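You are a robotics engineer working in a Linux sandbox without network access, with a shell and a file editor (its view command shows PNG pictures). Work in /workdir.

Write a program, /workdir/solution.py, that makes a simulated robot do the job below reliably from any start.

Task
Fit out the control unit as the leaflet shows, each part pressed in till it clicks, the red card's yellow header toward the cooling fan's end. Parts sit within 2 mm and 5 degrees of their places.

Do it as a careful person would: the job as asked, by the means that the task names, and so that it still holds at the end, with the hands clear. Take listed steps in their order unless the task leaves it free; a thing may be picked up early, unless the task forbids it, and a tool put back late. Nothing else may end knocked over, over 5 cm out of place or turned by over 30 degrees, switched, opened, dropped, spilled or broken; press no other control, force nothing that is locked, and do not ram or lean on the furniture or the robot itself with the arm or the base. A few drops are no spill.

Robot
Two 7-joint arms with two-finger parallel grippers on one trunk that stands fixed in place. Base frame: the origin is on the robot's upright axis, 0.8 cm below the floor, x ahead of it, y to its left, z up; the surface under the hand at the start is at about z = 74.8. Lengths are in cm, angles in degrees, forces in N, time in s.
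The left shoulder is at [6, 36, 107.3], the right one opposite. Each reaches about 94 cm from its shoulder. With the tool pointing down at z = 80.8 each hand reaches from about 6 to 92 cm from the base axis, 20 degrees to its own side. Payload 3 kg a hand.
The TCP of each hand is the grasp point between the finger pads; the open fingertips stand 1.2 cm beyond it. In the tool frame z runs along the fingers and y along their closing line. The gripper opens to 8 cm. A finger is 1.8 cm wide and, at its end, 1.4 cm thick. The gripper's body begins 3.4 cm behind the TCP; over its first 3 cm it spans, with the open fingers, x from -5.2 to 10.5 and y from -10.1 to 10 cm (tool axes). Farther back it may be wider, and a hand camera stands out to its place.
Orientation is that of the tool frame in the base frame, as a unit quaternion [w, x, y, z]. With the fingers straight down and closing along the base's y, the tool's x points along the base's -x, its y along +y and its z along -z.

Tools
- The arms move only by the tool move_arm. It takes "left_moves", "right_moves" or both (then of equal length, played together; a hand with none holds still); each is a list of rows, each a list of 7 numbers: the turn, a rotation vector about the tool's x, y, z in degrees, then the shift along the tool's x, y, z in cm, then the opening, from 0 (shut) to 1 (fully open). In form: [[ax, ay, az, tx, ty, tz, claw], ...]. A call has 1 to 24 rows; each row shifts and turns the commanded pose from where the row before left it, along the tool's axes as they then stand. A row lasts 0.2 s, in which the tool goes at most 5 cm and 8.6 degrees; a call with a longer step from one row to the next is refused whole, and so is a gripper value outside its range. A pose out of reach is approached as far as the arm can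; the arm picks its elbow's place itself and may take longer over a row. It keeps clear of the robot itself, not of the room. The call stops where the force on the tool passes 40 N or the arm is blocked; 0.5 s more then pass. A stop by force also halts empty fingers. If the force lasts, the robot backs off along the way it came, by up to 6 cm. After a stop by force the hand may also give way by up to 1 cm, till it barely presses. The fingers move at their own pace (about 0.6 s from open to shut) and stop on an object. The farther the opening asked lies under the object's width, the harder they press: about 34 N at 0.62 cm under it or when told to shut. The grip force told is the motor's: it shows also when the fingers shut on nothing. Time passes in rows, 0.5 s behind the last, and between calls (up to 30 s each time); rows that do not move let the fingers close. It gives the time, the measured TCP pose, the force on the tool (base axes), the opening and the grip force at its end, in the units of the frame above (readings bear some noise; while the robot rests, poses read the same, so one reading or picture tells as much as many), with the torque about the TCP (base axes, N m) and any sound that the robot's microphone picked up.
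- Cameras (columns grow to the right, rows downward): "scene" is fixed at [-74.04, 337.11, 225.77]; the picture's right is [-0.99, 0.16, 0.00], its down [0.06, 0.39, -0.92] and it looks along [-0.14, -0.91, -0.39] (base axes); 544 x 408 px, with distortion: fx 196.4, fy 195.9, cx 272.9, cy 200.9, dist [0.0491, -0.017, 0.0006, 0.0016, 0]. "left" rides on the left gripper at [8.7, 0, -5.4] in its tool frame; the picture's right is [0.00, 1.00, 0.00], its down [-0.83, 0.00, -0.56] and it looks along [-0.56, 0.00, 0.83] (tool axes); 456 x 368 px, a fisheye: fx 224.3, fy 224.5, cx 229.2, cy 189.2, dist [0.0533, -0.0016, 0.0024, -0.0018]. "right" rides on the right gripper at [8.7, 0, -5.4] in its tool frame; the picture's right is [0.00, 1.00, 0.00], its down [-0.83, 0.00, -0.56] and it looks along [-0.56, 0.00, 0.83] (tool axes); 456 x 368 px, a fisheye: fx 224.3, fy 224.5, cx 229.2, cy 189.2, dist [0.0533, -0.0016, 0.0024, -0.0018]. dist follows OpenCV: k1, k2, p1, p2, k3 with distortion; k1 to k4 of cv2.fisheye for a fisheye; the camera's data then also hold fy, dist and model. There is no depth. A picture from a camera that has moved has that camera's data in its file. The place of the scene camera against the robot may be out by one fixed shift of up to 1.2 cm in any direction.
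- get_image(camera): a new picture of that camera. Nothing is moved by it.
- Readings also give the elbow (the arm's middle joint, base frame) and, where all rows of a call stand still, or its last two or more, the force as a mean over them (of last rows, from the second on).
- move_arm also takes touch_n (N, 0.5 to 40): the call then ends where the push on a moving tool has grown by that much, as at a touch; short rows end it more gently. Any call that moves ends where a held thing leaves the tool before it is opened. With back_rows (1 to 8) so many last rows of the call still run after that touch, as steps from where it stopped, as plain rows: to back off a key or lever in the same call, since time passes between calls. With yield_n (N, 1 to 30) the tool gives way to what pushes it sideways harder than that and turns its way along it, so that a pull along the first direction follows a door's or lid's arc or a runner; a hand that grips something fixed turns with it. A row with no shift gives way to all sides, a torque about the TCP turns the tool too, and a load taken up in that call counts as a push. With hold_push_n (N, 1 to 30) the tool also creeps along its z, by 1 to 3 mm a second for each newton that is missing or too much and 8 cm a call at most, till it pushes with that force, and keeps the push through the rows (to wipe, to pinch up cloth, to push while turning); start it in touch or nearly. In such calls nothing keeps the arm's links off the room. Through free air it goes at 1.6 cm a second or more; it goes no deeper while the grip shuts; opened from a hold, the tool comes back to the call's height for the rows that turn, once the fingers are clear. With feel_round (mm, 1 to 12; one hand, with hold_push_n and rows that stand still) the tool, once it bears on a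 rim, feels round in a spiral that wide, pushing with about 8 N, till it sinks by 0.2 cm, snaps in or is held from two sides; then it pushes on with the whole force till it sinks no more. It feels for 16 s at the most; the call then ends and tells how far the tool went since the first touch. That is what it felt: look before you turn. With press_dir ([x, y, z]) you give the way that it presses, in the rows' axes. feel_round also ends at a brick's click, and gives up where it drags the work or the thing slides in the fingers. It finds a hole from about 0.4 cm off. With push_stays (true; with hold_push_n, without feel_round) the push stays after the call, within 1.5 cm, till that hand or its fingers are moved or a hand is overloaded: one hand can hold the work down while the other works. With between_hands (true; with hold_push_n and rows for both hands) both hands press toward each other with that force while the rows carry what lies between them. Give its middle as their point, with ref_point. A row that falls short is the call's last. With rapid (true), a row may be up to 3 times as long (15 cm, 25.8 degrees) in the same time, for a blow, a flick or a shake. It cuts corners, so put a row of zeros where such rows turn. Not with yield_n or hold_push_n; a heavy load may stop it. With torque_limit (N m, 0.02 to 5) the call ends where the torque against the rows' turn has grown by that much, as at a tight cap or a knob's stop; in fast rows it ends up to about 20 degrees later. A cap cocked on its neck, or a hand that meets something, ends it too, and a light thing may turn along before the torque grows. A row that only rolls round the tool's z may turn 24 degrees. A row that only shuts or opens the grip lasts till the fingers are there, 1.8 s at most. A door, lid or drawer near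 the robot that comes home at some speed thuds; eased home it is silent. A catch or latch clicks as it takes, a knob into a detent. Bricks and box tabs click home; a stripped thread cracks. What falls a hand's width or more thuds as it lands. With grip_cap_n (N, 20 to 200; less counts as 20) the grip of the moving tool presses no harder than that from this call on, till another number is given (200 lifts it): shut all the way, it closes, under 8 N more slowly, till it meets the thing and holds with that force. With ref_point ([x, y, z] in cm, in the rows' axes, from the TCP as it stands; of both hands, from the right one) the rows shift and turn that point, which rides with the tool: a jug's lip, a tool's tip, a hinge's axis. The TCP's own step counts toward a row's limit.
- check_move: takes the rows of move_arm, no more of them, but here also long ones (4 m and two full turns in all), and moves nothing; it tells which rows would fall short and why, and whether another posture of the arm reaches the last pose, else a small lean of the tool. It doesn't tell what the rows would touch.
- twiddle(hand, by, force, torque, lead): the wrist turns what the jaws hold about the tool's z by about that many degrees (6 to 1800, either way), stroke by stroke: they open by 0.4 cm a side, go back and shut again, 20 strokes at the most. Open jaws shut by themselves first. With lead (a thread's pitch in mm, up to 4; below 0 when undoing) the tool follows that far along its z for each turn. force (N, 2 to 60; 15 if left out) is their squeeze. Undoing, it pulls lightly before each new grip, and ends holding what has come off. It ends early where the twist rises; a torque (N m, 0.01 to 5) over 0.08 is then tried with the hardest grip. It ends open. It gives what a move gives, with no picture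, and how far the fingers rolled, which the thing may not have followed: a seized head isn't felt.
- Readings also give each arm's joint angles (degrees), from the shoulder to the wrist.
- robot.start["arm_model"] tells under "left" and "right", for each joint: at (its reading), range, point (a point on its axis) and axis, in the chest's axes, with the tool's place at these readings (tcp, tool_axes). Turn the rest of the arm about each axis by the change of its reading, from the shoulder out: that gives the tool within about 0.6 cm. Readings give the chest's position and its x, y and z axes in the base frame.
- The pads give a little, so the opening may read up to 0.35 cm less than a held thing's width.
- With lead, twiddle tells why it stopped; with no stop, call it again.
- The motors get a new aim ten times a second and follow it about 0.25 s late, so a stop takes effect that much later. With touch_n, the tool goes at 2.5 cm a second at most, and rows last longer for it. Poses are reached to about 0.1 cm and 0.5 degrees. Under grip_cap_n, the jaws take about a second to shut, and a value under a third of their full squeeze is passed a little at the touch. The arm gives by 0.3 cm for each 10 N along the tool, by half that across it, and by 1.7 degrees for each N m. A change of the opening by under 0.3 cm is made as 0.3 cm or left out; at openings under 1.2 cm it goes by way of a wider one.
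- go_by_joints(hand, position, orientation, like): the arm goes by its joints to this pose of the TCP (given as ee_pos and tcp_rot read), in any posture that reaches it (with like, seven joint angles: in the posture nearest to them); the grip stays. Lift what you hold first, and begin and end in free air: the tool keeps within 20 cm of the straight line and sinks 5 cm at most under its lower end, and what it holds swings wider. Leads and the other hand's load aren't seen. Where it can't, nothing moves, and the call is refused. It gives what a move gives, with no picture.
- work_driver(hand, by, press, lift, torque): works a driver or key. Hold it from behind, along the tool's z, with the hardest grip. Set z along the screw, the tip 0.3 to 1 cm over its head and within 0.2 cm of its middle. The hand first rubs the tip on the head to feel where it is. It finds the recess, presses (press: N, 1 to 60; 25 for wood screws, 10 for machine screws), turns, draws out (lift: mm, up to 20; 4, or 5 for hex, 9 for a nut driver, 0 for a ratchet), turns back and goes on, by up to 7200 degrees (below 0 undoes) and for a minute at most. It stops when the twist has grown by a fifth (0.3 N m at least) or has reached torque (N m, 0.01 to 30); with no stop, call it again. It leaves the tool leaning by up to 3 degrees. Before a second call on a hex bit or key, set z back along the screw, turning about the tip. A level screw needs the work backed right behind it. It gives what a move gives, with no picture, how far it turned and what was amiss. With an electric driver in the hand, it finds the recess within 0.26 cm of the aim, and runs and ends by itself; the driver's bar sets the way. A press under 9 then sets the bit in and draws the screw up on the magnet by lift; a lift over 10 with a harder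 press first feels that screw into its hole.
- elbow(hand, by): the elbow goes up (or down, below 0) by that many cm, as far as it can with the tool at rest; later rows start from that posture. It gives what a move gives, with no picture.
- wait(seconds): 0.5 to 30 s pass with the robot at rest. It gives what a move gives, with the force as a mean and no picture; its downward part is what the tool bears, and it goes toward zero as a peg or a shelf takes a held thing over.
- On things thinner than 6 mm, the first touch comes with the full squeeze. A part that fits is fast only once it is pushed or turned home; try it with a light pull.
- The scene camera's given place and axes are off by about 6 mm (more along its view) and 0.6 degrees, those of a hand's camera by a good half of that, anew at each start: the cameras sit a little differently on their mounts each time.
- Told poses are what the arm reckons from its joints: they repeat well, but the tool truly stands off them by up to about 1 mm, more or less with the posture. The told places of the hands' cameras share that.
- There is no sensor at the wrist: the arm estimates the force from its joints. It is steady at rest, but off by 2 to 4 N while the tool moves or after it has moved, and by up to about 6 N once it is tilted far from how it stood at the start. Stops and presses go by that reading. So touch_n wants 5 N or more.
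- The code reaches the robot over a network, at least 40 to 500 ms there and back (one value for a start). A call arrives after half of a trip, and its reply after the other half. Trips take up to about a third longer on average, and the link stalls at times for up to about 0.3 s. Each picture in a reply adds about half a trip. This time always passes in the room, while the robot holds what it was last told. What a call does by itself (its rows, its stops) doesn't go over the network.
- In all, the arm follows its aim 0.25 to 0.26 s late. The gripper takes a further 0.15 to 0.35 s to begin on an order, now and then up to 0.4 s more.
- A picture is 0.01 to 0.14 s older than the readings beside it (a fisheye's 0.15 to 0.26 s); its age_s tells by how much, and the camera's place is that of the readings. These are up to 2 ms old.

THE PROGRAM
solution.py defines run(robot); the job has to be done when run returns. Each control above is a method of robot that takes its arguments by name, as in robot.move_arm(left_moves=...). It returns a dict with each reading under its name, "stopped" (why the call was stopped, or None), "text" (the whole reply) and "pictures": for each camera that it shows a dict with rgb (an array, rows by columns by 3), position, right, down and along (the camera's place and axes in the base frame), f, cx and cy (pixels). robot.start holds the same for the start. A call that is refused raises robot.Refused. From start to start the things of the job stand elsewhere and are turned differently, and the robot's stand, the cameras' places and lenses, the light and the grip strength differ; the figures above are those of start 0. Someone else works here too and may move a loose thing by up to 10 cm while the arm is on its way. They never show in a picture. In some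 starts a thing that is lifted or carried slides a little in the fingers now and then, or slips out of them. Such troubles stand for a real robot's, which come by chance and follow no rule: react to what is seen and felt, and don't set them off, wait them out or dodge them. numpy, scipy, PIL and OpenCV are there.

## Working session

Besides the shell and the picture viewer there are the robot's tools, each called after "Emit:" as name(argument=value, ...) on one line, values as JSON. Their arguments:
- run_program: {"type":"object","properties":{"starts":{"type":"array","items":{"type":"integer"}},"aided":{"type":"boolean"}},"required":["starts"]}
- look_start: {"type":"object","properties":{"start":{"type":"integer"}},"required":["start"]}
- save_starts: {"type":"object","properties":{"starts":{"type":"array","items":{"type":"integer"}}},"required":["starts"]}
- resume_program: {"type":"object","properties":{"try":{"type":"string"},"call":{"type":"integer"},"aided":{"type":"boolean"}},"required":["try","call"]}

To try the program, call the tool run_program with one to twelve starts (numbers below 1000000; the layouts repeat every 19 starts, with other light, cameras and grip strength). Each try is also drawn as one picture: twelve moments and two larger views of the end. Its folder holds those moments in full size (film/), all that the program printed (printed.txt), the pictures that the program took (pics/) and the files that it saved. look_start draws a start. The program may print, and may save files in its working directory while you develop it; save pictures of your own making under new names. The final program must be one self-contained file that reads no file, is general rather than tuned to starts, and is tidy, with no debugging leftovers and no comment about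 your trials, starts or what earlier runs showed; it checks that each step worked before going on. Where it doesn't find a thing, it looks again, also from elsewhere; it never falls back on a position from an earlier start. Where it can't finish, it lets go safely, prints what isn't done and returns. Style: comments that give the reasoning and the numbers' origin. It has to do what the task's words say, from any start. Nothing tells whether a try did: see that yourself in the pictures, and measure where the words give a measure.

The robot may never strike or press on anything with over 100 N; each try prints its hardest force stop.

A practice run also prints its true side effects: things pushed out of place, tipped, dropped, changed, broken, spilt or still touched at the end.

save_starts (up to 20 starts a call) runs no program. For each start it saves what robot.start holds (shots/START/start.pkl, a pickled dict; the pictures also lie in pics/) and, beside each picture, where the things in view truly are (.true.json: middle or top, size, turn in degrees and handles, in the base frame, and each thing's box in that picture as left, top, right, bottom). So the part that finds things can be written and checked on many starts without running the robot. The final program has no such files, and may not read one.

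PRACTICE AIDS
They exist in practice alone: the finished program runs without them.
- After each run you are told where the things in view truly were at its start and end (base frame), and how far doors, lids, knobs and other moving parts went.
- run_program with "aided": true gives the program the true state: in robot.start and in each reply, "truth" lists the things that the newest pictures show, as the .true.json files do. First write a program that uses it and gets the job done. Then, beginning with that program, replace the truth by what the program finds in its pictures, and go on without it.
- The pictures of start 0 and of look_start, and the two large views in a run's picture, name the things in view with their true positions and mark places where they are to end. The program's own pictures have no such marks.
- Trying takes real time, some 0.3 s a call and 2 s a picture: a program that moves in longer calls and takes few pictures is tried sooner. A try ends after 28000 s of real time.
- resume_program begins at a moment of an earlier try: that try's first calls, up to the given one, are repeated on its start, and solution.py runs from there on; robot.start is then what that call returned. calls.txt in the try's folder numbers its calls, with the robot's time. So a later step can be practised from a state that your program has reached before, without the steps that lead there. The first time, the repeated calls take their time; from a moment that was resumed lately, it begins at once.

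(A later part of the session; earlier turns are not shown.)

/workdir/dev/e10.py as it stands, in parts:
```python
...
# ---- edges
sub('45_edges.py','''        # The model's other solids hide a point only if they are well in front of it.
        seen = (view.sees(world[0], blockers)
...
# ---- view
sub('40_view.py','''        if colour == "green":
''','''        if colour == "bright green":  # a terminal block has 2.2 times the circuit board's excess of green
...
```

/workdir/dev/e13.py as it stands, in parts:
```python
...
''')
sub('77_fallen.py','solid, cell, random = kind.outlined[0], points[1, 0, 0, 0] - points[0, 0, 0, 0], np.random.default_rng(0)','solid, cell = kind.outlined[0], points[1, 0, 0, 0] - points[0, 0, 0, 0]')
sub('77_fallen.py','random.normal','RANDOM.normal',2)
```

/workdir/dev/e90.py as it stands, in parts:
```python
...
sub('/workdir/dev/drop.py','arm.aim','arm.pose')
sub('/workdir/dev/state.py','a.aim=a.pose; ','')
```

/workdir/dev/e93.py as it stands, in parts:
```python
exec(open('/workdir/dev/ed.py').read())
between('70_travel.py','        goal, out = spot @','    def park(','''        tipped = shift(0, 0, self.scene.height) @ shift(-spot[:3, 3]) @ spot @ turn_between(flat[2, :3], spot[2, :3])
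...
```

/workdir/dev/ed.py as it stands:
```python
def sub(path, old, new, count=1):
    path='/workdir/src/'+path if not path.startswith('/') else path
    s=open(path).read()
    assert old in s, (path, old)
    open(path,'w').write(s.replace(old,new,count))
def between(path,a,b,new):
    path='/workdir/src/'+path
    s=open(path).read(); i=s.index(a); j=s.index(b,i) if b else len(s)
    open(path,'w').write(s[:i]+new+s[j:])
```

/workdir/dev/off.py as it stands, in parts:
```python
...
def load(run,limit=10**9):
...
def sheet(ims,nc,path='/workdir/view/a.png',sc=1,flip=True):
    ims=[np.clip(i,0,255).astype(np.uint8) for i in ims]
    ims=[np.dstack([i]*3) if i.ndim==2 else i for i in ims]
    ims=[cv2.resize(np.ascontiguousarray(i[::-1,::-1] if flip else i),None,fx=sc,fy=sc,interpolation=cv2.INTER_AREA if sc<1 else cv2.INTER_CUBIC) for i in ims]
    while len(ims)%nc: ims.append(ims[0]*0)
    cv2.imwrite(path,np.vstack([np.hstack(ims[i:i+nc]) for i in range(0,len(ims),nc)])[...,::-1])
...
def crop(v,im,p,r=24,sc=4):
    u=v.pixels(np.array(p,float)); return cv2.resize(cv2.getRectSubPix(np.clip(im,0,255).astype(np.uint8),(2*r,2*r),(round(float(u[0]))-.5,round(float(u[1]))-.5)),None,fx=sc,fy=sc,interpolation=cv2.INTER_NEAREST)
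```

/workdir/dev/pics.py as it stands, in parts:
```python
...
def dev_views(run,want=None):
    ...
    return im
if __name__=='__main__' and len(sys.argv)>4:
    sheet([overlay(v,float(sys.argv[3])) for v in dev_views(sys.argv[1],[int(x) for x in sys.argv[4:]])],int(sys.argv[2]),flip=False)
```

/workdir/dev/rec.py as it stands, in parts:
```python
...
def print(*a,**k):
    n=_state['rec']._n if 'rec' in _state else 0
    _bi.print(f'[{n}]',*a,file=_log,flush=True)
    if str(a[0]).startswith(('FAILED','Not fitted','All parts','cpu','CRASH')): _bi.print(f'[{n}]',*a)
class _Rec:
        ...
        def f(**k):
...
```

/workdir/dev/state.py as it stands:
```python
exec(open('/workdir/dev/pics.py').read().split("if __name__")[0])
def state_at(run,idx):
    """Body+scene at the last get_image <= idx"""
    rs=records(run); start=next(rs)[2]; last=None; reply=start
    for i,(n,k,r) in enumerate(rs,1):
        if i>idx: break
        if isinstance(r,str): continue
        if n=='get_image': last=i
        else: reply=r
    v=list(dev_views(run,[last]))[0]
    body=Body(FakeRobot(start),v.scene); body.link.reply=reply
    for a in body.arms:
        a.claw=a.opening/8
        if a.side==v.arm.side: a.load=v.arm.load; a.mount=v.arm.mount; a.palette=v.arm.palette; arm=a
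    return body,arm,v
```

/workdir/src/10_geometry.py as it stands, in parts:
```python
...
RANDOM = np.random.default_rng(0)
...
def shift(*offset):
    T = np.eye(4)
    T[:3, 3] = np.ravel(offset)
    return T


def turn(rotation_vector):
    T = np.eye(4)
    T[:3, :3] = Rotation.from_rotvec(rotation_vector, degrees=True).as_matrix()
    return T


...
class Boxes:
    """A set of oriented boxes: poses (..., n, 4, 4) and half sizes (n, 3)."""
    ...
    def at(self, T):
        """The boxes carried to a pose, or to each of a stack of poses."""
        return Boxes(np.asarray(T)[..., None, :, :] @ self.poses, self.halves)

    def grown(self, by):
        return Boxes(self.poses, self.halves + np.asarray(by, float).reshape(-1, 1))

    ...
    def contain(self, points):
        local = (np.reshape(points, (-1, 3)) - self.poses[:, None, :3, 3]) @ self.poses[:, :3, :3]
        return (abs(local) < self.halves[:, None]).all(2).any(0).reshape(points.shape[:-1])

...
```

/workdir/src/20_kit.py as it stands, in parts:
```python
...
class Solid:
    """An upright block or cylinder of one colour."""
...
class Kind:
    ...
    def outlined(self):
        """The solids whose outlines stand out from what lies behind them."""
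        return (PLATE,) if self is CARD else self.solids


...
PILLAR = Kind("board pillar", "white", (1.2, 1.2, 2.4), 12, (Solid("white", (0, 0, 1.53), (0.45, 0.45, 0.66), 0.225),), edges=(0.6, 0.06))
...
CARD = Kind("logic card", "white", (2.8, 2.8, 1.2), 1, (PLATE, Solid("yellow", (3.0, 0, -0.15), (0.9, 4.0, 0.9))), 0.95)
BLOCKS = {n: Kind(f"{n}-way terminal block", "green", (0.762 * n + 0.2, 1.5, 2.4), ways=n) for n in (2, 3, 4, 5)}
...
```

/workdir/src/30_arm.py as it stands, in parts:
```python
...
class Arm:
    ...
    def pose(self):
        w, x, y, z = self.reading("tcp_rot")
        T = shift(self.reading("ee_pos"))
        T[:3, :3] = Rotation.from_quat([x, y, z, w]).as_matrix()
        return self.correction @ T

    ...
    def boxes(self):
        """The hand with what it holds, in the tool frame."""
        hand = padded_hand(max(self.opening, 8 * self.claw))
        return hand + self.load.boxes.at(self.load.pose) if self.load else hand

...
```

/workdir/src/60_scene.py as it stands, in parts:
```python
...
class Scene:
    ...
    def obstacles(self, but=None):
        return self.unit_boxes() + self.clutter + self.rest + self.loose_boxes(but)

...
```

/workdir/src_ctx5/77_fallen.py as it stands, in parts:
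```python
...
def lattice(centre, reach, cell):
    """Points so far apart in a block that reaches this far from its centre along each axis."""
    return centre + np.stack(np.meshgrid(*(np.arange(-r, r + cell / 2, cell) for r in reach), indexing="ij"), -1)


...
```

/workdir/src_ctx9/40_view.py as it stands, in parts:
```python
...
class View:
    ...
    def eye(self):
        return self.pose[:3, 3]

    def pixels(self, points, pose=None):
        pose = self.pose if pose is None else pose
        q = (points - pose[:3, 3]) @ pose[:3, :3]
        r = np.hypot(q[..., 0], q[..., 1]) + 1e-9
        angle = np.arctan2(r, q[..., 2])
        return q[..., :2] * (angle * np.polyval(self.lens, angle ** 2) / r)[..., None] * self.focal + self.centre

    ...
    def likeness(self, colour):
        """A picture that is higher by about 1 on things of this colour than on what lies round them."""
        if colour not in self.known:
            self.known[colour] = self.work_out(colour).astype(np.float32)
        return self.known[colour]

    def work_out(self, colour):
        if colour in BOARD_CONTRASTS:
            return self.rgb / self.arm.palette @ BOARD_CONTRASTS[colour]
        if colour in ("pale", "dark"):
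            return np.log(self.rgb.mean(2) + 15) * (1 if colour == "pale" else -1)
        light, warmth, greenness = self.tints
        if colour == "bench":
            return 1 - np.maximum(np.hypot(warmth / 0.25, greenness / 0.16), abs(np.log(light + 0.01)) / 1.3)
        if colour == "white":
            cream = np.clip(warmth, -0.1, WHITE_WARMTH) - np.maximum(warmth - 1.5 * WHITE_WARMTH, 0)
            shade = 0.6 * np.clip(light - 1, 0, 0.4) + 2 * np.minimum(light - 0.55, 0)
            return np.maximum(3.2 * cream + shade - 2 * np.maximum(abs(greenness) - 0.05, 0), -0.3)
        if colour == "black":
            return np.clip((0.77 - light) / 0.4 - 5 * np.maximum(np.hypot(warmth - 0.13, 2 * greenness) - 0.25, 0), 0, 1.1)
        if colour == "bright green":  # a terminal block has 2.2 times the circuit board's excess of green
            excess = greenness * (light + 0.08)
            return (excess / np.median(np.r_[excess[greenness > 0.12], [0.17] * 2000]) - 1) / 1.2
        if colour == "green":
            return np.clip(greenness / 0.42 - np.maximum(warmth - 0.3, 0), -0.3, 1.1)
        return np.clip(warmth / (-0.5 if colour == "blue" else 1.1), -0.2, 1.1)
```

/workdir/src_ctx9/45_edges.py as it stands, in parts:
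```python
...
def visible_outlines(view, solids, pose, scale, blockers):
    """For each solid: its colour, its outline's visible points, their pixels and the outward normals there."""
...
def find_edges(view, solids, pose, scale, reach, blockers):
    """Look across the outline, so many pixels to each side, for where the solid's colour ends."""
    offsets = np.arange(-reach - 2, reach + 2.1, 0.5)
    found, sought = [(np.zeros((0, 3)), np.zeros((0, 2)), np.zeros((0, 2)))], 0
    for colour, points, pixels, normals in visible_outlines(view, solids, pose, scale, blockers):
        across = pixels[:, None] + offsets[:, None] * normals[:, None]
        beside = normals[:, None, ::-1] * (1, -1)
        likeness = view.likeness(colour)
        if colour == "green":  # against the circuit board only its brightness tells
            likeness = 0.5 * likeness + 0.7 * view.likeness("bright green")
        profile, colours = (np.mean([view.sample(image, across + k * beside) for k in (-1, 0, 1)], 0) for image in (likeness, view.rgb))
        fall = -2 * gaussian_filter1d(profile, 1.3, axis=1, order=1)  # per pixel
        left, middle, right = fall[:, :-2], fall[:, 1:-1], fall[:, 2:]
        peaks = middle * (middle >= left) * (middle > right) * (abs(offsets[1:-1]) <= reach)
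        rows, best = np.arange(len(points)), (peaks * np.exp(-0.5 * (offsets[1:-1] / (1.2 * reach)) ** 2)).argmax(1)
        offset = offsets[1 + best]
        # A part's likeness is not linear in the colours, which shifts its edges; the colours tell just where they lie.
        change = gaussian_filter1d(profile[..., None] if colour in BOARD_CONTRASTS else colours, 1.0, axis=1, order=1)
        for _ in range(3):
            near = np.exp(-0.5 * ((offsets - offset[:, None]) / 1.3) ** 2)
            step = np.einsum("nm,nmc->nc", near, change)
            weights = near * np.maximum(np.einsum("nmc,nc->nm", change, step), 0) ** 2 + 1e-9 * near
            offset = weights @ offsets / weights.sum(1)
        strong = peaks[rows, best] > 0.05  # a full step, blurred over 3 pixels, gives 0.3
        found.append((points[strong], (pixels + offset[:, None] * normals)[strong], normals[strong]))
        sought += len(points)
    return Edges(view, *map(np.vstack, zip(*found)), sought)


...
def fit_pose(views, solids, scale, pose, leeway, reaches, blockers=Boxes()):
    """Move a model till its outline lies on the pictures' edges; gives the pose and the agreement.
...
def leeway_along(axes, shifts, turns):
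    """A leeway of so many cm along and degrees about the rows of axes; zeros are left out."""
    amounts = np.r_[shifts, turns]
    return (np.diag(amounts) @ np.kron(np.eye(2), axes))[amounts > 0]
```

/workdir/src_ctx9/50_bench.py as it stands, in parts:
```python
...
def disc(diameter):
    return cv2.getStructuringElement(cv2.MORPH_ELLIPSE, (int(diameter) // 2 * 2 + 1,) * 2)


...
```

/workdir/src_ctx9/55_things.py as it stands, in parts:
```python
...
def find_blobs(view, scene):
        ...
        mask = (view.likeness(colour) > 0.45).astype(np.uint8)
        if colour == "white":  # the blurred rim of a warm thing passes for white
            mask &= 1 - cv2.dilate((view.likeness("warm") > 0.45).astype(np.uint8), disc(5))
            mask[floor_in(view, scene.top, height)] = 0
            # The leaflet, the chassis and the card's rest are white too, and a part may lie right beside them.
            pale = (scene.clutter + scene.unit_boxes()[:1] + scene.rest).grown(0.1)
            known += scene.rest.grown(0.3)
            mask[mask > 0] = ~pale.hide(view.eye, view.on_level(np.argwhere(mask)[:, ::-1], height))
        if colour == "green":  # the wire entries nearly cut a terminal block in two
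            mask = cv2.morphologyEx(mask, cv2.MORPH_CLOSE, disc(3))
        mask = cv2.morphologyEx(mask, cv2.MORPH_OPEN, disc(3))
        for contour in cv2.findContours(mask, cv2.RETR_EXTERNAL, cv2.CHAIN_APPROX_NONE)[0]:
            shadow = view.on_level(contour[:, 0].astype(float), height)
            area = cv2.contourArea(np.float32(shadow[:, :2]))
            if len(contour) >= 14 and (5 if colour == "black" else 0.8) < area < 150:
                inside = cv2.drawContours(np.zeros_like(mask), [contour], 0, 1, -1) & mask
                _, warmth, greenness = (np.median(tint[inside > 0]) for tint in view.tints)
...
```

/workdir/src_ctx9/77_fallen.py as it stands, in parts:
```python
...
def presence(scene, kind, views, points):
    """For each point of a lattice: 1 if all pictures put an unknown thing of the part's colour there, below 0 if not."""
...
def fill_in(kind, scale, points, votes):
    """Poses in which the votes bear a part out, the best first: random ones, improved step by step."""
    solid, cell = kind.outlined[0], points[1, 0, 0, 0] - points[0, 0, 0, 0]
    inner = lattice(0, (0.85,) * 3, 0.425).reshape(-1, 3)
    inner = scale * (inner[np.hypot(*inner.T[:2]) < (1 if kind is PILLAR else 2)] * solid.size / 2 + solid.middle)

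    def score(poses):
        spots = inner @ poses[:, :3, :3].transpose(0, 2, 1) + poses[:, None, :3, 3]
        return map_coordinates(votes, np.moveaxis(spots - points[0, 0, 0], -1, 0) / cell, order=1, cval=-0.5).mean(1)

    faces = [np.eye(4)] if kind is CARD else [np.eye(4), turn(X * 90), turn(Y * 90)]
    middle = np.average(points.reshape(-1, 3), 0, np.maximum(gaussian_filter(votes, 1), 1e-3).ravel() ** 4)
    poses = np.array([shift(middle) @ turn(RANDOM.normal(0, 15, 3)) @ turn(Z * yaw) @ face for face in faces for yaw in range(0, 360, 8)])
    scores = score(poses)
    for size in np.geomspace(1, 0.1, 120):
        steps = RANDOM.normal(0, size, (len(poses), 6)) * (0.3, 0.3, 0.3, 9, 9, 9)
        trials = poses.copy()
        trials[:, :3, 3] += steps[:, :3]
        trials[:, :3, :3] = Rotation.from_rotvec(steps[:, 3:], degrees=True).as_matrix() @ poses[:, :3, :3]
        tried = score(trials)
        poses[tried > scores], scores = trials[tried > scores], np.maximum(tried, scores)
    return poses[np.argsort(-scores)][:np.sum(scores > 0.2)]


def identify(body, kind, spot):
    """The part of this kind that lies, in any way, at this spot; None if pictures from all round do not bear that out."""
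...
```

View /workdir/view/a.png

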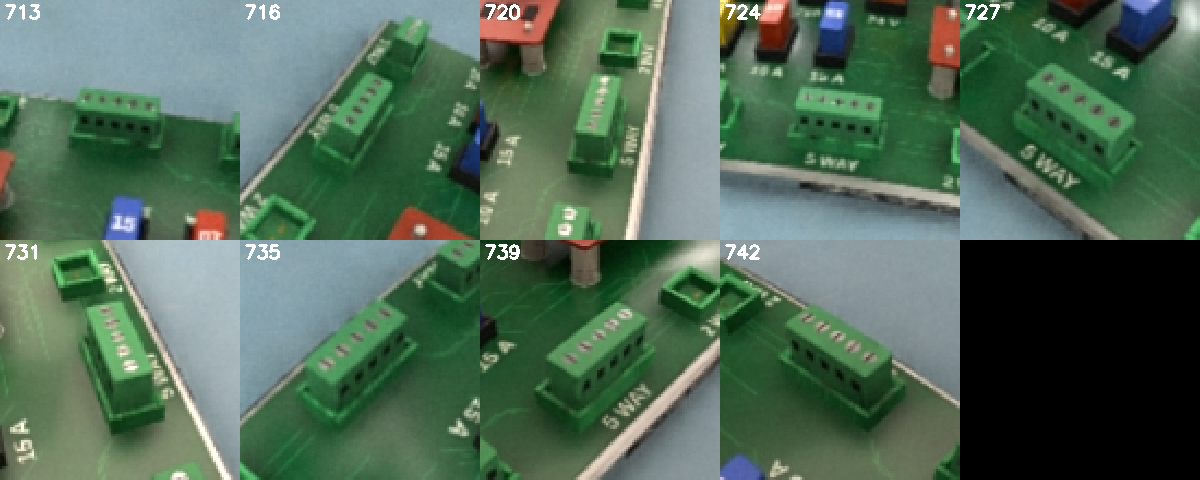

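```bash
cd /workdir && for r in $(ls runs | grep -E "^0(1[3-9]|2|3)"); do [ $r != 030_start201 ] && grep -A2 "locate .-way" runs/$r/log.txt 2>/dev/null | grep -v "^--" | sed -e 's/  */ /g; s/terminal block//' | cut -c1-75 | tr '\n' '|' | sed -e "s/^/$r /; s/$/\n/"; done; grep -n "class Thing" -A12 src/55_things.py; grep -n "def lattice" -A6 src/*.py
```

```text
014_start13 [1533] locate 5-way  [48.6 20. 78.2] 0.97|[1545] located [48.34 20.78 77.3 ] [ 0. -0.01 1. ] 0.43|[1547] pick left 0.21 [-0.03 -0.01 0. 0.01 -0.02 1.36] 1.0|[1686] locate 4-way  [48.7 2.5 79.4] 0.82|[1697] located [49.04 1.7 78.4 ] [-0.02 -0.02 1. ] 0.4|[1697] Looking again: no 4-way  is in sight.|[1734] locate 4-way  [49.5 1.3 79.8] 0.8|[1746] located [49.05 1.77 78.39] [0.03 0.04 1. ] 0.44|[1748] pick left 0.64 [-0.23 0.09 0. -0.03 -0.03 -0.86] 0.0|
016_start26 [1318] locate 4-way  [ 49.3 -13.5 76.6] 0.76|[1333] located [ 48.49 -12.38 77. ] [-0.03 -0.74 0.67] 0.5|[1338] pick left 0.55 [ 0.07 0. 0.01 -0.01 -0.32 0.29] 1.3|
027_start169 [1113] locate 4-way  [ 57.4 -26.7 77.9] 0.34|[1130] located [ 57.41 -26.32 76.63] [-1. -0. 0.] 1.0|[1133] pick right 0.97 [-0. 0.04 0.03 -0.05 -0. 0. ] 2.6|
029_start175 [696] locate 3-way  [62.7 14.1 78.9] 0.08|[717] spot 1.32 1.0739789755280156|[717] rest [ 66.5 -13.3] 0.58 0.74 1.08|[752] locate 3-way  [63.9 8.5 78.1] 0.33|[771] locate 3-way  [63.9 8.5 78.1] 0.1|[771] Looking again: no 3-way  is in sight.|[792] spot 1.36 1.0739789755280156|[826] locate 3-way  [63.1 17.3 77.7] 0.0|[826] Looking again: no 3-way  is in sight.|[847] spot 1.4 1.0739789755280156|[883] locate 3-way  [62.5 15.7 78.5] 0.02|[883] Looking again: no 3-way  is in sight.|[904] spot 1.31 1.0739789755280156|[939] locate 3-way  [63.9 10.5 76.5] 0.08|[939] Looking again: no 3-way  is in sight.|[960]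 spot 1.35 1.0739789755280156|[994] locate 3-way  [63.1 17.3 78.1] 0.13|[1009] locate 3-way  [63.1 17.3 78.1] 0.04|[1009] Looking again: no 3-way  is in sight.|[1030] spot 1.4 1.0739789755280156|[1067] locate 3-way  [61.3 18.5 76.9] 0.14|[1086] locate 3-way  [62.9 14.9 79.3] 0.11|[1105] Looking again: no 3-way  is in sight.|[1126] spot 1.32 1.0739789755280156|[1161] locate 3-way  [63.9 8.5 78.1] 0.09|[1161] Looking again: no 3-way  is in sight.|[1182] spot 1.36 1.0739789755280156|[1216] locate 3-way  [63.1 17.3 78.1] 0.02|[1216] Looking again: no 3-way  is in sight.|[1237] spot 1.41 1.0739789755280156|[1274] locate 3-way  [64.1 12.1 78.5] 0.09|[1274] Looking again: no 3-way  is in sight.|[1277] examine 5-way  [ 0.58 -0.6 ] 0.39 1.0|
029_start183 [698] locate 2-way  [46. 36.4 75.1] 0.48|[717] located [46.11 35.89 75.02] [-1. -0. -0.01] 0.94|[720] pick left 0.9 [-0. 0.02 0. 0.57 0. 0.01] 0.3|
029_start186 [593] locate 3-way  [58.3 9.9 77.5] 0.97|[611] located [58.18 9.76 77.45] [0. 1. 0.02] 0.75|[614] pick left 0.9 [ 0.04 0. -0.05 0. 1.27 0.02] 8.9|
030_start183 [795] locate 5-way  [69.4 0.2 78.4] 0.46|[813] located [70.46 -0.93 77.77] [-0. 0.71 0.7 ] 0.42|[816] pick left 0.53 [ 0.04 0.03 -0.03 0. -0.15 -0.14] 0.6|
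4:class Thing:
5-    """Something loose on the bench; of no kind if it is not one of the parts."""
6-    kind: Kind
7-    pose: np.ndarray
8-    boxes: Boxes   # in its own frame
9-    misfits: dict  # for each kind that it might be, how badly its outlines fit, in pixels
10-    views: list = None  # the close pictures of it
11-    top_known: bool = False
12-
13-
14-@dataclass(eq=False)
15-class Blob:
16-    """A patch of one colour in a picture, with its outline cast on the surface under it."""
src/50_bench.py:10:def lattice(centre, reach, cell):
src/50_bench.py-11-    """Points so far apart in a block that reaches this far from its centre along each axis."""
src/50_bench.py-12-    return centre + np.stack(np.meshgrid(*(np.arange(-r, r + cell / 2, cell) for r in reach), indexing="ij"), -1)
src/50_bench.py-13-
src/50_bench.py-14-
src/50_bench.py-15-WINDOW = lattice(0, (22, 22, 0), CELL)[:, :, 0, :2]  # holds the chassis in any turn
src/50_bench.py-16-
```

```bash
cd /workdir && cat > dev/t95.py <<'EOF'
# cache view sets round fallen blocks
exec(open('/workdir/dev/state.py').read())
CASES=[('030_start201',5,724,742),('030_start201',5,816,834),('030_start201',5,1053,1069),('030_start183',5,795,813),('029_start186',3,593,611),('016_start26',4,1318,1333),
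('014_start13',5,1533,1545),('014_start13',4,1686,1697),('027_start169',4,1113,1130),('029_start183',2,698,717),
('029_start175',3,752,771),('029_start175',3,994,1009),('029_start175',3,1067,1086),('029_start175',3,1086,1105)]
def getviews(run,a,b):
    vs=list(dev_views(run,list(range(a-17,b+1))))
    return [v for v in vs if v.index<=a][-4:],[v for v in vs if v.index>a]
if __name__=='__main__' and 't95' in sys.argv[0]:
    out=[]
    for run,n,a,b in CASES:
        try:
            far,near=getviews(run,a,b)
            for v in far+near: v.arm.link=None
            out.append((run,n,far,near)); print(run,len(far),len(near),far[-1].scene.top is not None)
        except Exception as e: print(run,repr(e))
    pickle.dump(out,open('/workdir/dev/blocks.pkl','wb'))
EOF
python3 dev/t95.py; ls -la dev/blocks.pkl; cat dev/off.py | cut -c1-200; cat dev/zoomat.py | cut -c1-250
```

```text
030_start201 4 5 True
030_start201 4 5 True
030_start201 4 5 True
030_start183 4 5 True
029_start186 4 5 True
016_start26 4 5 True
014_start13 4 5 True
014_start13 4 5 True
027_start169 4 5 True
029_start183 4 5 True
029_start175 4 5 True
029_start175 4 5 True
029_start175 4 5 True
029_start175 4 5 True
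-rw-r--r-- 1 agent agent 344501224 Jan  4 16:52 dev/blocks.pkl
"""offline helpers: load src modules, replay recorded pictures as Views"""
import glob, pickle, sys, time, json, os
for _f in sorted(glob.glob('/workdir/src/*.py')): exec(compile(open(_f).read(),_f,'exec'))
np.set_printoptions(precision=2,suppress=True,linewidth=170)
def records(run):
    for k in ['']+list(range(1,99)):
        if not os.path.exists(f'/workdir/runs/{run}/rec{k}.pkl'): return
        f=open(f'/workdir/runs/{run}/rec{k}.pkl','rb')
        while True:
            try: x=pickle.load(f)
            except (EOFError,pickle.UnpicklingError): break
            yield x
_View_init=View.__init__
def _vi(self,picture,arm):
    if isinstance(picture['rgb'],bytes): picture=dict(picture,rgb=cv2.imdecode(np.frombuffer(picture['rgb'],np.uint8),1))
    _View_init(self,picture,arm)
View.__init__=_vi
class FakeRobot:
    class Refused(Exception): pass
    def __init__(s,start): s.start=start
def load(run,limit=10**9):
    rs=records(run); start=next(rs)[2]; link=Link(FakeRobot(start)); arms={h:Arm(link,h) for h in('left','right')}; views=[]; truth={}
    for i,(n,k,r) in enumerate(rs):
        if isinstance(r,str): continue
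        for t in r.get('truth',[]): truth[(t['name'],tuple(t['centre']))]=t
        if n=='get_image':
            v=View(r['pictures'][k['camera']],arms[k['camera']]); v.index=i+1; views.append(v)
            if len(views)>=limit: break
        elif n!='check_move': link.reply=r
    return link,arms,views,list(truth.values())
def sheet(ims,nc,path='/workdir/view/a.png',sc=1,flip=True):
    ims=[np.clip(i,0,255).astype(np.uint8) for i in ims]
    ims=[np.dstack([i]*3) if i.ndim==2 else i for i in ims]
    ims=[cv2.resize(np.ascontiguousarray(i[::-1,::-1] if flip else i),None,fx=sc,fy=sc,interpolation=cv2.INTER_AREA if sc<1 else cv2.INTER_CUBIC) for i in ims]
    while len(ims)%nc: ims.append(ims[0]*0)
    cv2.imwrite(path,np.vstack([np.hstack(ims[i:i+nc]) for i in range(0,len(ims),nc)])[...,::-1])
def masks(v):
    out=v.rgb*0+110
    for c,col in(('white',(255,255,255)),('black',(0,0,0)),('warm',(255,120,0)),('blue',(0,0,255)),('green',(0,200,0))): out[v.likeness(c)>.5]=col
    return out
def crop(v,im,p,r=24,sc=4):
    u=v.pixels(np.array(p,float)); return cv2.resize(cv2.getRectSubPix(np.clip(im,0,255).astype(np.uint8),(2*r,2*r),(round(float(u[0]))-.5,round(float(u[1]))-.5)),None,fx=sc,fy=sc,interpolation=cv2.IN
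exec(open('/workdir/dev/pics.py').read().split("if __name__")[0])
# zoomat.py run x y z r idx...
p=np.array([float(x) for x in sys.argv[2:5]]); r=int(sys.argv[5]); ims=[]
for v in dev_views(sys.argv[1],[int(x) for x in sys.argv[6:]]):
    im=np.ascontiguousarray(crop(v,v.rgb,p,r,240/2/r)[::-1,::-1]); cv2.putText(im,str(v.index),(4,18),0,.6,(255,255,255),2); ims.append(im)
sheet(ims,min(len(ims),5),flip=False)
```

```bash
cd /workdir && cat > dev/t96.py <<'EOF'
exec(open('/workdir/dev/state.py').read())
D=pickle.load(open('/workdir/dev/blocks.pkl','rb'))
P=[(51.3,-1,76.9)]*3+[(70.2,-1,77.4),(58.18,9.76,77.45),(48.49,-12.38,77),(48.34,20.78,77.3),(49.04,1.7,78.4),(57.41,-26.32,76.63),(46.11,35.89,75.02),(63.9,8.5,78.1),(63.1,17.3,78.1),(61.3,18.5,76.9),(62.9,14.9,79.3)]
if 't96' in sys.argv[0]:
  ims=[]
  for j in (0,3,4,5,6,7,10):
    run,n,far,near=D[j]; p=np.array(P[j])
    for v in near[:4]:
        px=v.focal[0]/np.linalg.norm(p-v.eye)
        im=cv2.morphologyEx(cv2.morphologyEx(v.likeness('bright green'),cv2.MORPH_CLOSE,disc(.6*px)),cv2.MORPH_OPEN,disc(.6*px))
        ims+=[crop(v,v.rgb,p,48,1.5),crop(v,np.dstack([im*200+40]*3),p,48,1.5)]
  sheet(ims,8)
EOF
python3 dev/t96.py; grep -n "def disc" -A3 src/*.py
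```

```text
src/50_bench.py:53:def disc(diameter):
src/50_bench.py-54-    return cv2.getStructuringElement(cv2.MORPH_ELLIPSE, (int(diameter) // 2 * 2 + 1,) * 2)
src/50_bench.py-55-
src/50_bench.py-56-
```

View /workdir/view/a.png

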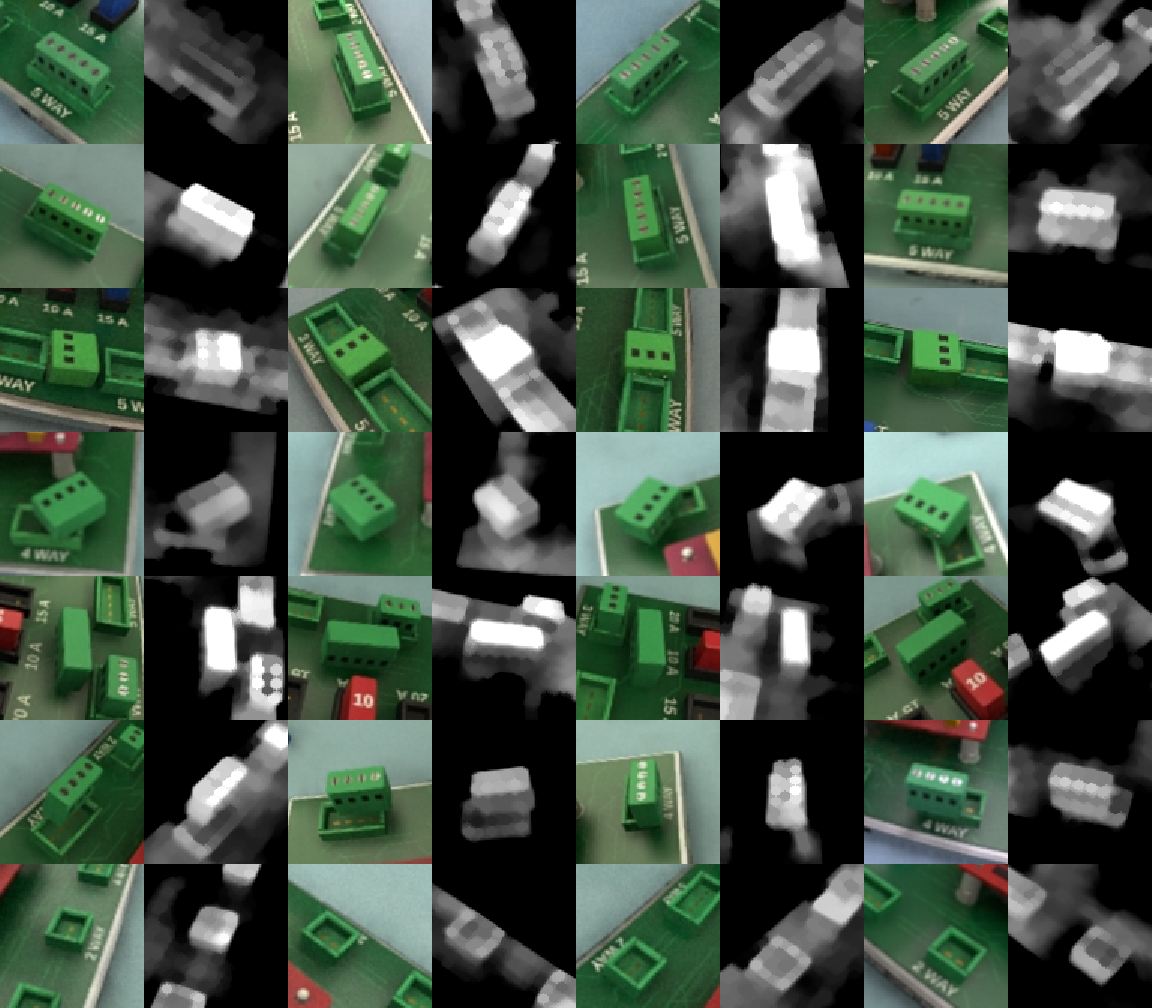

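```bash
cd /workdir && cat > dev/t97.py <<'EOF'
exec(open('/workdir/dev/t96.py').read())
def bg(v):
    light,warmth,greenness=v.tints
    excess=(light+.08)*np.sqrt(np.maximum(greenness,0))
    return (excess/np.median(np.r_[excess[greenness>.12],[.3]*2000])-1)/.8, np.median(excess[greenness>.12])
ims=[]
for j in (0,3,4,5,6,7,10):
    run,n,far,near=D[j]; p=np.array(P[j])
    for v in near[:4]:
        px=v.focal[0]/np.linalg.norm(p-v.eye); b,m=bg(v)
        im=cv2.morphologyEx(cv2.morphologyEx(np.float32(b),cv2.MORPH_CLOSE,disc(.6*px)),cv2.MORPH_OPEN,disc(.6*px))
        ims+=[crop(v,np.dstack([b*200+40]*3),p,48,1.5),crop(v,np.dstack([im*200+40]*3),p,48,1.5)]
        print(round(m,2),round(ims[-1][48:96,48:96].max()/200-.2,2),end=' | ')
    print()
sheet(ims,8)
EOF
python3 dev/t97.py
```

```text
0.33 0.44 | 0.33 0.76 | 0.3 0.9 | 0.31 0.7 | 
0.27 1.08 | 0.29 1.08 | 0.27 1.08 | 0.3 1.05 | 
0.31 1.08 | 0.27 1.08 | 0.31 1.08 | 0.26 1.08 | 
0.31 0.94 | 0.31 1.08 | 0.25 1.08 | 0.27 1.08 | 
0.27 1.08 | 0.25 1.08 | 0.28 1.08 | 0.26 1.08 | 
0.29 1.08 | 0.28 0.96 | 0.26 1.04 | 0.3 0.98 | 
0.26 1.04 | 0.26 0.6 | 0.29 0.57 | 0.29 0.38 | 
```

View /workdir/view/a.png

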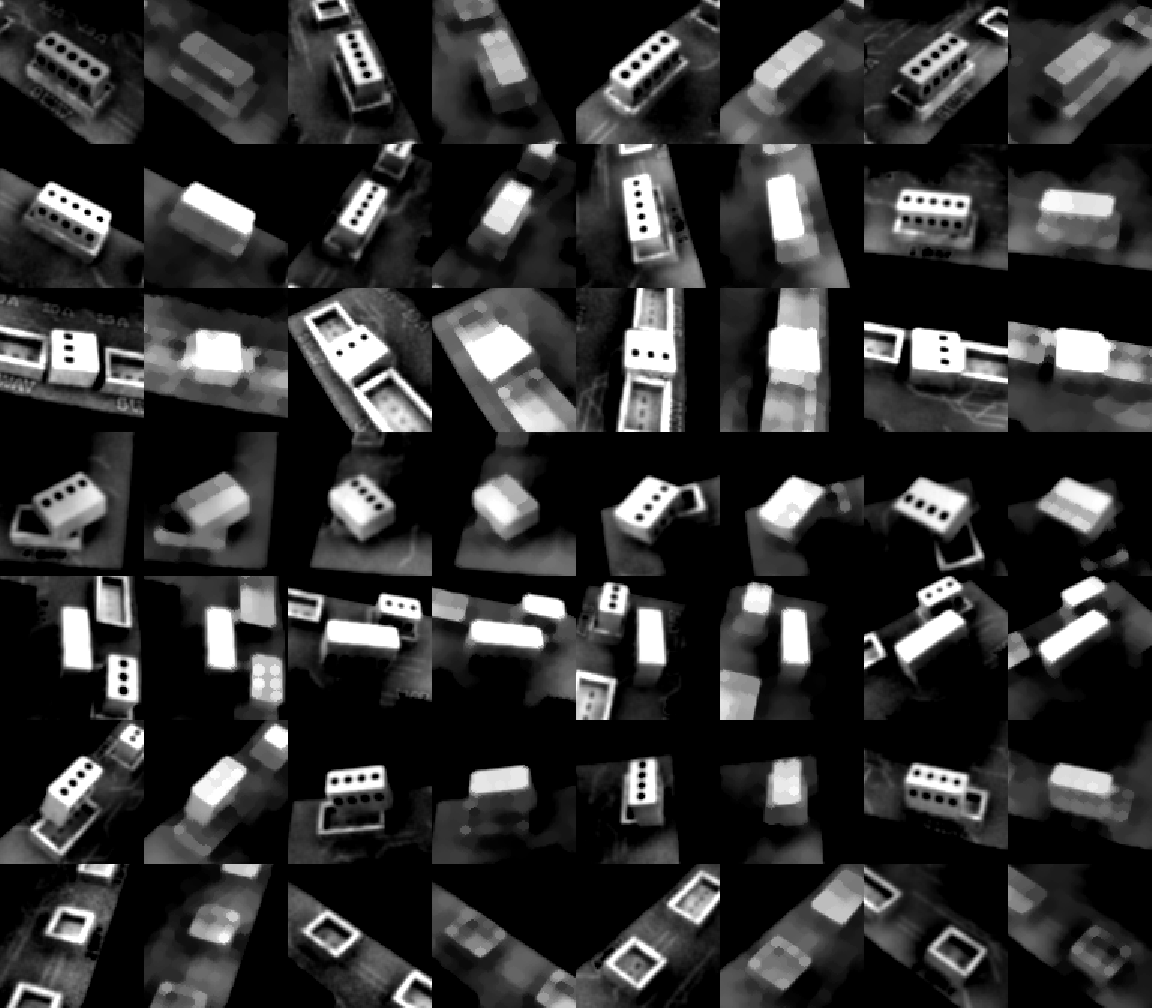

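```bash
cd /workdir && cat > dev/e94.py <<'EOF'
exec(open('/workdir/dev/ed.py').read())
between('40_view.py','        if colour == "bright green":','        if colour == "green":','''        if colour == "bright green":  # a terminal block's lit face has 1.8 times the circuit board's excess, glare or none
            excess = np.sqrt(np.maximum(greenness, 0)) * (light + 0.08)
            return (excess / np.median(np.r_[excess[greenness > 0.12], [0.28] * 2000]) - 1) / 0.8
''')
sub('45_edges.py','0.5 * likeness + 0.7 * view.likeness("bright green")','0.4 * likeness + 0.6 * view.likeness("bright green")')
between('77_fallen.py','    solid, cell = kind.outlined[0]','    faces = [','''    solid, cell = kind.outlined[0], points[1, 0, 0, 0] - points[0, 0, 0, 0]
    inner = lattice(0, (0.85,) * 3, 0.425).reshape(-1, 3)
    inner = inner[np.hypot(*inner.T[:2]) < (1 if kind is PILLAR else 2)]
    normals = np.trunc(inner / 0.8)
    inner = scale * ((inner + 0.15 * normals * bool(kind.ways)) * solid.size / 2 + solid.middle)

    def score(poses):
        spots = inner @ poses[:, :3, :3].transpose(0, 2, 1) + poses[:, None, :3, 3]
        weights = np.maximum(poses[:, 2, :3] @ (normals / solid.size).T, 0) * 7.5 if kind.ways else 1
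        return (weights * map_coordinates(votes, np.moveaxis(spots - points[0, 0, 0], -1, 0) / cell, order=1, cval=-0.5)).mean(1)

''')
EOF
python3 dev/e94.py; grep -n "bright green" src/* | cut -c1-140
cat > dev/t98.py <<'EOF'
exec(open('/workdir/dev/t96.py').read())
for j,(run,n,far,near) in enumerate(D):
    kind=BLOCKS[n]; sc=far[-1].scene; p=np.array(P[j])
    for v in far+near: v.known={}
    points=lattice((*p[:2],sc.height+4),(20,20,3.8),.4)
    votes=gaussian_filter(presence(sc,kind,far,points),.7)*np.interp(points[...,2]-sc.height,(3,8),(1,.5))
    near_=np.linalg.norm(points-p,axis=-1)<3
    print(j,run,'true',votes[near_].max().round(2),'false',votes[~near_].max().round(2),points[~near_][votes[~near_].argmax()])
EOF
python3 dev/t98.py
```

```text
src/40_view.py:3:# Weights of red, green and blue for the board's own edges: black sockets and bright green
src/40_view.py:111:        if colour == "bright green":  # a terminal block's lit face has 1.8 times the circuit board's excess, glare or no
src/45_edges.py:62:            likeness = 0.4 * likeness + 0.6 * view.likeness("bright green")
src/77_fallen.py:12:        image = cv2.morphologyEx(view.likeness("bright green" if kind.ways else family), cv2.MORPH_CLOSE, disc(size))
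0 030_start201 true 0.43 false 0.1 [52.5  -5.   75.86]
1 030_start201 true 0.45 false 0.19 [52.5  -5.   75.86]
2 030_start201 true 0.44 false -0.0 [52.1  -5.   75.86]
3 030_start183 true 0.46 false 0.0 [65.   11.4  77.55]
4 029_start186 true 0.97 false 0.09 [56.58 18.16 76.7 ]
5 016_start26 true 0.78 false -0.02 [49.69  1.62 78.56]
6 014_start13 true 0.83 false -0.01 [57.14 35.98 76.55]
7 014_start13 true 0.66 false -0.01 [45.44 18.1  76.55]
8 027_start169 true 0.7 false -0.21 [ 56.61 -25.52  79.55]
9 029_start183 true 0.49 false -0.23 [44.91 38.69 74.34]
10 029_start175 true -0.09 false -0.0 [63.1  14.5  78.46]
11 029_start175 true -0.02 false -0.0 [47.5  30.5  74.86]
12 029_start175 true -0.15 false 0.02 [64.1  11.3  78.86]
13 029_start175 true -0.12 false -0.01 [66.5   1.3  78.06]
```

```bash
cd /workdir && sed -i 's/, 0) \* 7.5 if kind.ways/, 0) * 12 if kind.ways/' src/77_fallen.py && cat > dev/t99.py <<'EOF'
exec(open('/workdir/dev/t96.py').read())
def lit(kind,pose):
    up=np.trunc(pose[2,:3]/.85)
    if not kind.ways or not up.any(): return kind.outlined
    size=np.array(kind.size)-.07
    return (Solid("green",up*size/2,(1-abs(up))*size),)
ims=[]
for j,(run,n,far,near) in enumerate(D):
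    if j in (1,2): continue
    kind=BLOCKS[n]; sc=near[-1].scene; p=np.array(P[j])+[.4,-.3,.5]
    for v in far+near: v.known={}
    reach=max(kind.size)+1; points=lattice(p,(reach,reach,.7*reach),reach/24)
    sc.things=[t for t in sc.things if t.kind or not t.boxes.grown(0.5).at(t.pose).contain(p)]
    poses=fill_in(kind,sc.scale,points,presence(sc,kind,near,points))
    if not len(poses): print(j,run,'none'); continue
    lw=leeway_along(np.eye(3),(.3,)*3,(10,)*3)
    a=max((fit_pose(near,kind.outlined,sc.scale,q,lw,(4,3,2),sc.obstacles()) for q in poses[:24:2]),key=lambda f:f[1])
    b=max((fit_pose(near,lit(kind,q),sc.scale,q,lw,(4,3,2),sc.obstacles()) for q in poses[:24:2]),key=lambda f:f[1])
    print(j,run,len(poses),'full',a[0][:3,3],a[0][2,:3],round(a[1],2),'lit',b[0][:3,3],b[0][2,:3],round(b[1],2),'full at lit',[round(float(fit_pose([v],kind.outlined,sc.scale,b[0],lw*.3,(3,2),sc.obstacles())[1]),2) for v in near])
    for v in near[:2]:
        im=np.ascontiguousarray(crop(v,v.rgb,p,48,2)); u=np.round(v.pixels(p))
        for q,col in((b[0],(255,0,255)),):
            for _,_,px,_ in visible_outlines(v,kind.outlined,q,sc.scale,Boxes()):
                for x in px: cv2.circle(im,tuple(np.round((x-u+48.5)*2-.5).astype(int).tolist()),1,col,-1)
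        ims.append(im)
sheet(ims,6)
EOF
python3 dev/t99.py
```

```text
0 030_start201 none
3 030_start183 59 full [70.18 -1.06 77.29] [-0.    0.12  0.99] 0.71 lit [70.18 -1.06 77.29] [-0.    0.12  0.99] 0.71 full at lit [0.69, 0.9, 0.68, 0.82, 0.82]
4 029_start186 135 full [58.09 10.08 76.93] [-0.94 -0.33  0.01] 0.57 lit [58.09 10.19 77.01] [-0.04  0.93  0.37] 0.63 full at lit [0.64, 0.58, 0.88, 0.15, 0.82]
5 016_start26 134 full [ 48.37 -12.56  76.57] [0.37 0.68 0.63] 0.42 lit [ 48.37 -12.56  76.57] [0.37 0.68 0.63] 0.42 full at lit [0.34, 0.41, 0.63, 0.54, 0.48]
6 014_start13 66 full [48.31 20.78 77.28] [-0. -0.  1.] 0.72 lit [48.3  20.77 77.27] [0.01 0.01 1.  ] 0.96 full at lit [0.88, 0.62, 0.58, 0.71, 0.82]
7 014_start13 75 full [48.97  2.06 78.02] [-1.    0.03  0.  ] 0.56 lit [49.    2.13 77.95] [-1.    0.03 -0.06] 0.64 full at lit [0.56, 0.44, 0.67, 0.63, 0.63]
8 027_start169 2 full [ 57.41 -26.32  76.63] [-1.    0.01  0.  ] 1.0 lit [ 57.28 -26.34  76.63] [-0.98 -0.08  0.17] 0.49 full at lit [0.89, 0.75, 0.96, 1.0, 0.89]
9 029_start183 135 full [46.09 35.87 74.99] [-0.17  0.98 -0.01] 0.72 lit [46.09 35.87 74.99] [-0.17  0.98 -0.01] 0.72 full at lit [0.65, 1.0, 0.53, 0.91, 0.79]
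10 029_start175 none
11 029_start175 none
12 029_start175 none
13 029_start175 none
```

View /workdir/view/a.png

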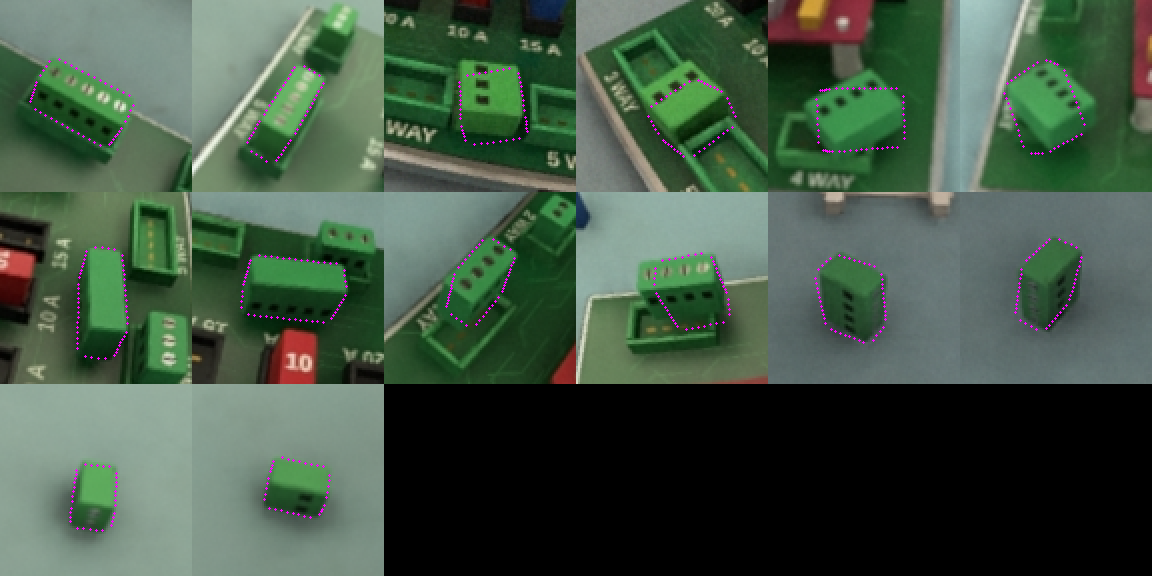

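```bash
cd /workdir && cat > dev/e95.py <<'EOF'
exec(open('/workdir/dev/ed.py').read())
between('77_fallen.py','def fill_in(','def identify(','''def fill_in(kind, scale, points, votes):
    """Poses in which the votes bear a part out, all different and the best first: random ones, improved step by step."""
    solid, cell = kind.outlined[0], points[1, 0, 0, 0] - points[0, 0, 0, 0]
    inner = lattice(0, (0.85,) * 3, 0.425).reshape(-1, 3)
    inner = scale * (inner[np.hypot(*inner.T[:2]) < (1 if kind is PILLAR else 2)] * solid.size / 2 + solid.middle)

    def score(poses):
        spots = inner @ poses[:, :3, :3].transpose(0, 2, 1)
        # Of a terminal block only the upper side is brighter than the board.
        weights = np.exp(spots[..., 2] * 2 * bool(kind.ways))
        cells = np.moveaxis(spots + poses[:, None, :3, 3] - points[0, 0, 0], -1, 0) / cell
        return np.average(map_coordinates(votes, cells, order=1, cval=-0.5), 1, weights)

    faces = [np.eye(4)] if kind is CARD else [np.eye(4), turn(X * 90), turn(Y * 90)]
    middle = np.average(points.reshape(-1, 3), 0, np.maximum(gaussian_filter(votes, 1), 1e-3).ravel() ** 4)
    poses = np.array([shift(middle) @ turn(RANDOM.normal(0, 15, 3)) @ turn(Z * yaw) @ face for face in faces for yaw in range(0, 360, 8)])
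    scores = score(poses)
    for size in np.geomspace(1, 0.1, 120):
        steps = RANDOM.normal(0, size, (len(poses), 6)) * (0.3, 0.3, 0.3, 9, 9, 9)
        trials = poses.copy()
        trials[:, :3, 3] += steps[:, :3]
        trials[:, :3, :3] = Rotation.from_rotvec(steps[:, 3:], degrees=True).as_matrix() @ poses[:, :3, :3]
        tried = score(trials)
        poses[tried > scores], scores = trials[tried > scores], np.maximum(tried, scores)
    print("   fill", round(scores.max(), 2))  # DEV
    return poses[np.argsort(-scores)][:np.sum(scores > max(0.6 * scores.max(), 0.05))]


''')
EOF
python3 dev/e95.py; cat > dev/t99.py <<'EOF'
import os; os.environ['OMP_NUM_THREADS']=os.environ['OPENBLAS_NUM_THREADS']='1'
exec(open('/workdir/dev/t96.py').read())
ims=[]
for j,(run,n,far,near) in enumerate(D):
    kind=BLOCKS[n]; sc=near[-1].scene; p=np.array(P[j])+[.4,-.3,.5]; t=time.time()
    for v in far+near: v.known={}
    reach=max(kind.size)+1; points=lattice(p,(reach,reach,.7*reach),reach/24)
    sc.things=[t for t in sc.things if t.kind or not t.boxes.grown(0.5).at(t.pose).contain(p)]
    poses=fill_in(kind,sc.scale,points,presence(sc,kind,near,points))
    if not len(poses): print(j,run,'none'); continue
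    lw=leeway_along(np.eye(3),(.3,)*3,(10,)*3)
    F=[fit_pose(near,kind.outlined,sc.scale,q,lw,(4,3,2),sc.obstacles()) for q in poses[::1+len(poses)//30]]
    a=max(F,key=lambda f:f[1])
    print(j,run,len(poses),a[0][:3,3],a[0][2,:3],round(a[1],2),''.join(str(min(9,int(f[1]*10))) for f in F),round(time.time()-t))
    for v in near[:2]:
        im=np.ascontiguousarray(crop(v,v.rgb,p,48,2)); u=np.round(v.pixels(p))
        for _,_,px,_ in visible_outlines(v,kind.outlined,a[0],sc.scale,Boxes()):
            for x in px: cv2.circle(im,tuple(np.round((x-u+48.5)*2-.5).astype(int).tolist()),1,(255,0,255),-1)
        ims.append(im)
sheet(ims,6)
EOF
python3 dev/t99.py | paste - -
```

```text
   fill 0.37	0 030_start201 66 [50.55 -1.38 76.68] [-0.9  -0.44  0.04] 0.43 4422333333323322332333 2
   fill 0.37	1 030_start201 63 [51.31 -0.79 76.17] [-1.   -0.07  0.  ] 0.48 332324334433343334434 2
   fill 0.44	2 030_start201 113 [51.39 -0.99 77.03] [-0.   -0.12  0.99] 0.71 32332343332334433243373432325 3
   fill 0.44	3 030_start183 125 [69.97 -1.16 77.3 ] [-0.01 -0.2   0.98] 0.68 3333343333333263633323232 3
   fill 0.8	4 029_start186 135 [58.18  9.77 77.45] [0.02 1.   0.03] 0.72 446443343534522445345554753 4
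   fill 0.61	5 016_start26 135 [ 49.13 -12.99  75.67] [-1.    0.03 -0.04] 0.49 324433233333323323433343434 3
   fill 0.71	6 014_start13 119 [48.65 20.01 76.46] [-1.   -0.05 -0.02] 0.61 665456332232223334323455543222 3
   fill 0.6	7 014_start13 133 [49.55  1.4  78.17] [-0.92 -0.4  -0.02] 0.59 343455455323553444333432322 3
   fill 0.41	8 027_start169 129 [ 57.45 -26.33  76.63] [-1.   -0.04 -0.  ] 0.97 34323933333324333233433333 2
   fill 0.87	9 029_start183 135 [46.11 35.89 75.02] [-1.   -0.01 -0.  ] 0.94 449399333323343333524364349 2
   fill -0.22	10 029_start175 none
   fill -0.13	11 029_start175 none
   fill -0.19	12 029_start175 none
   fill -0.19	13 029_start175 none
```

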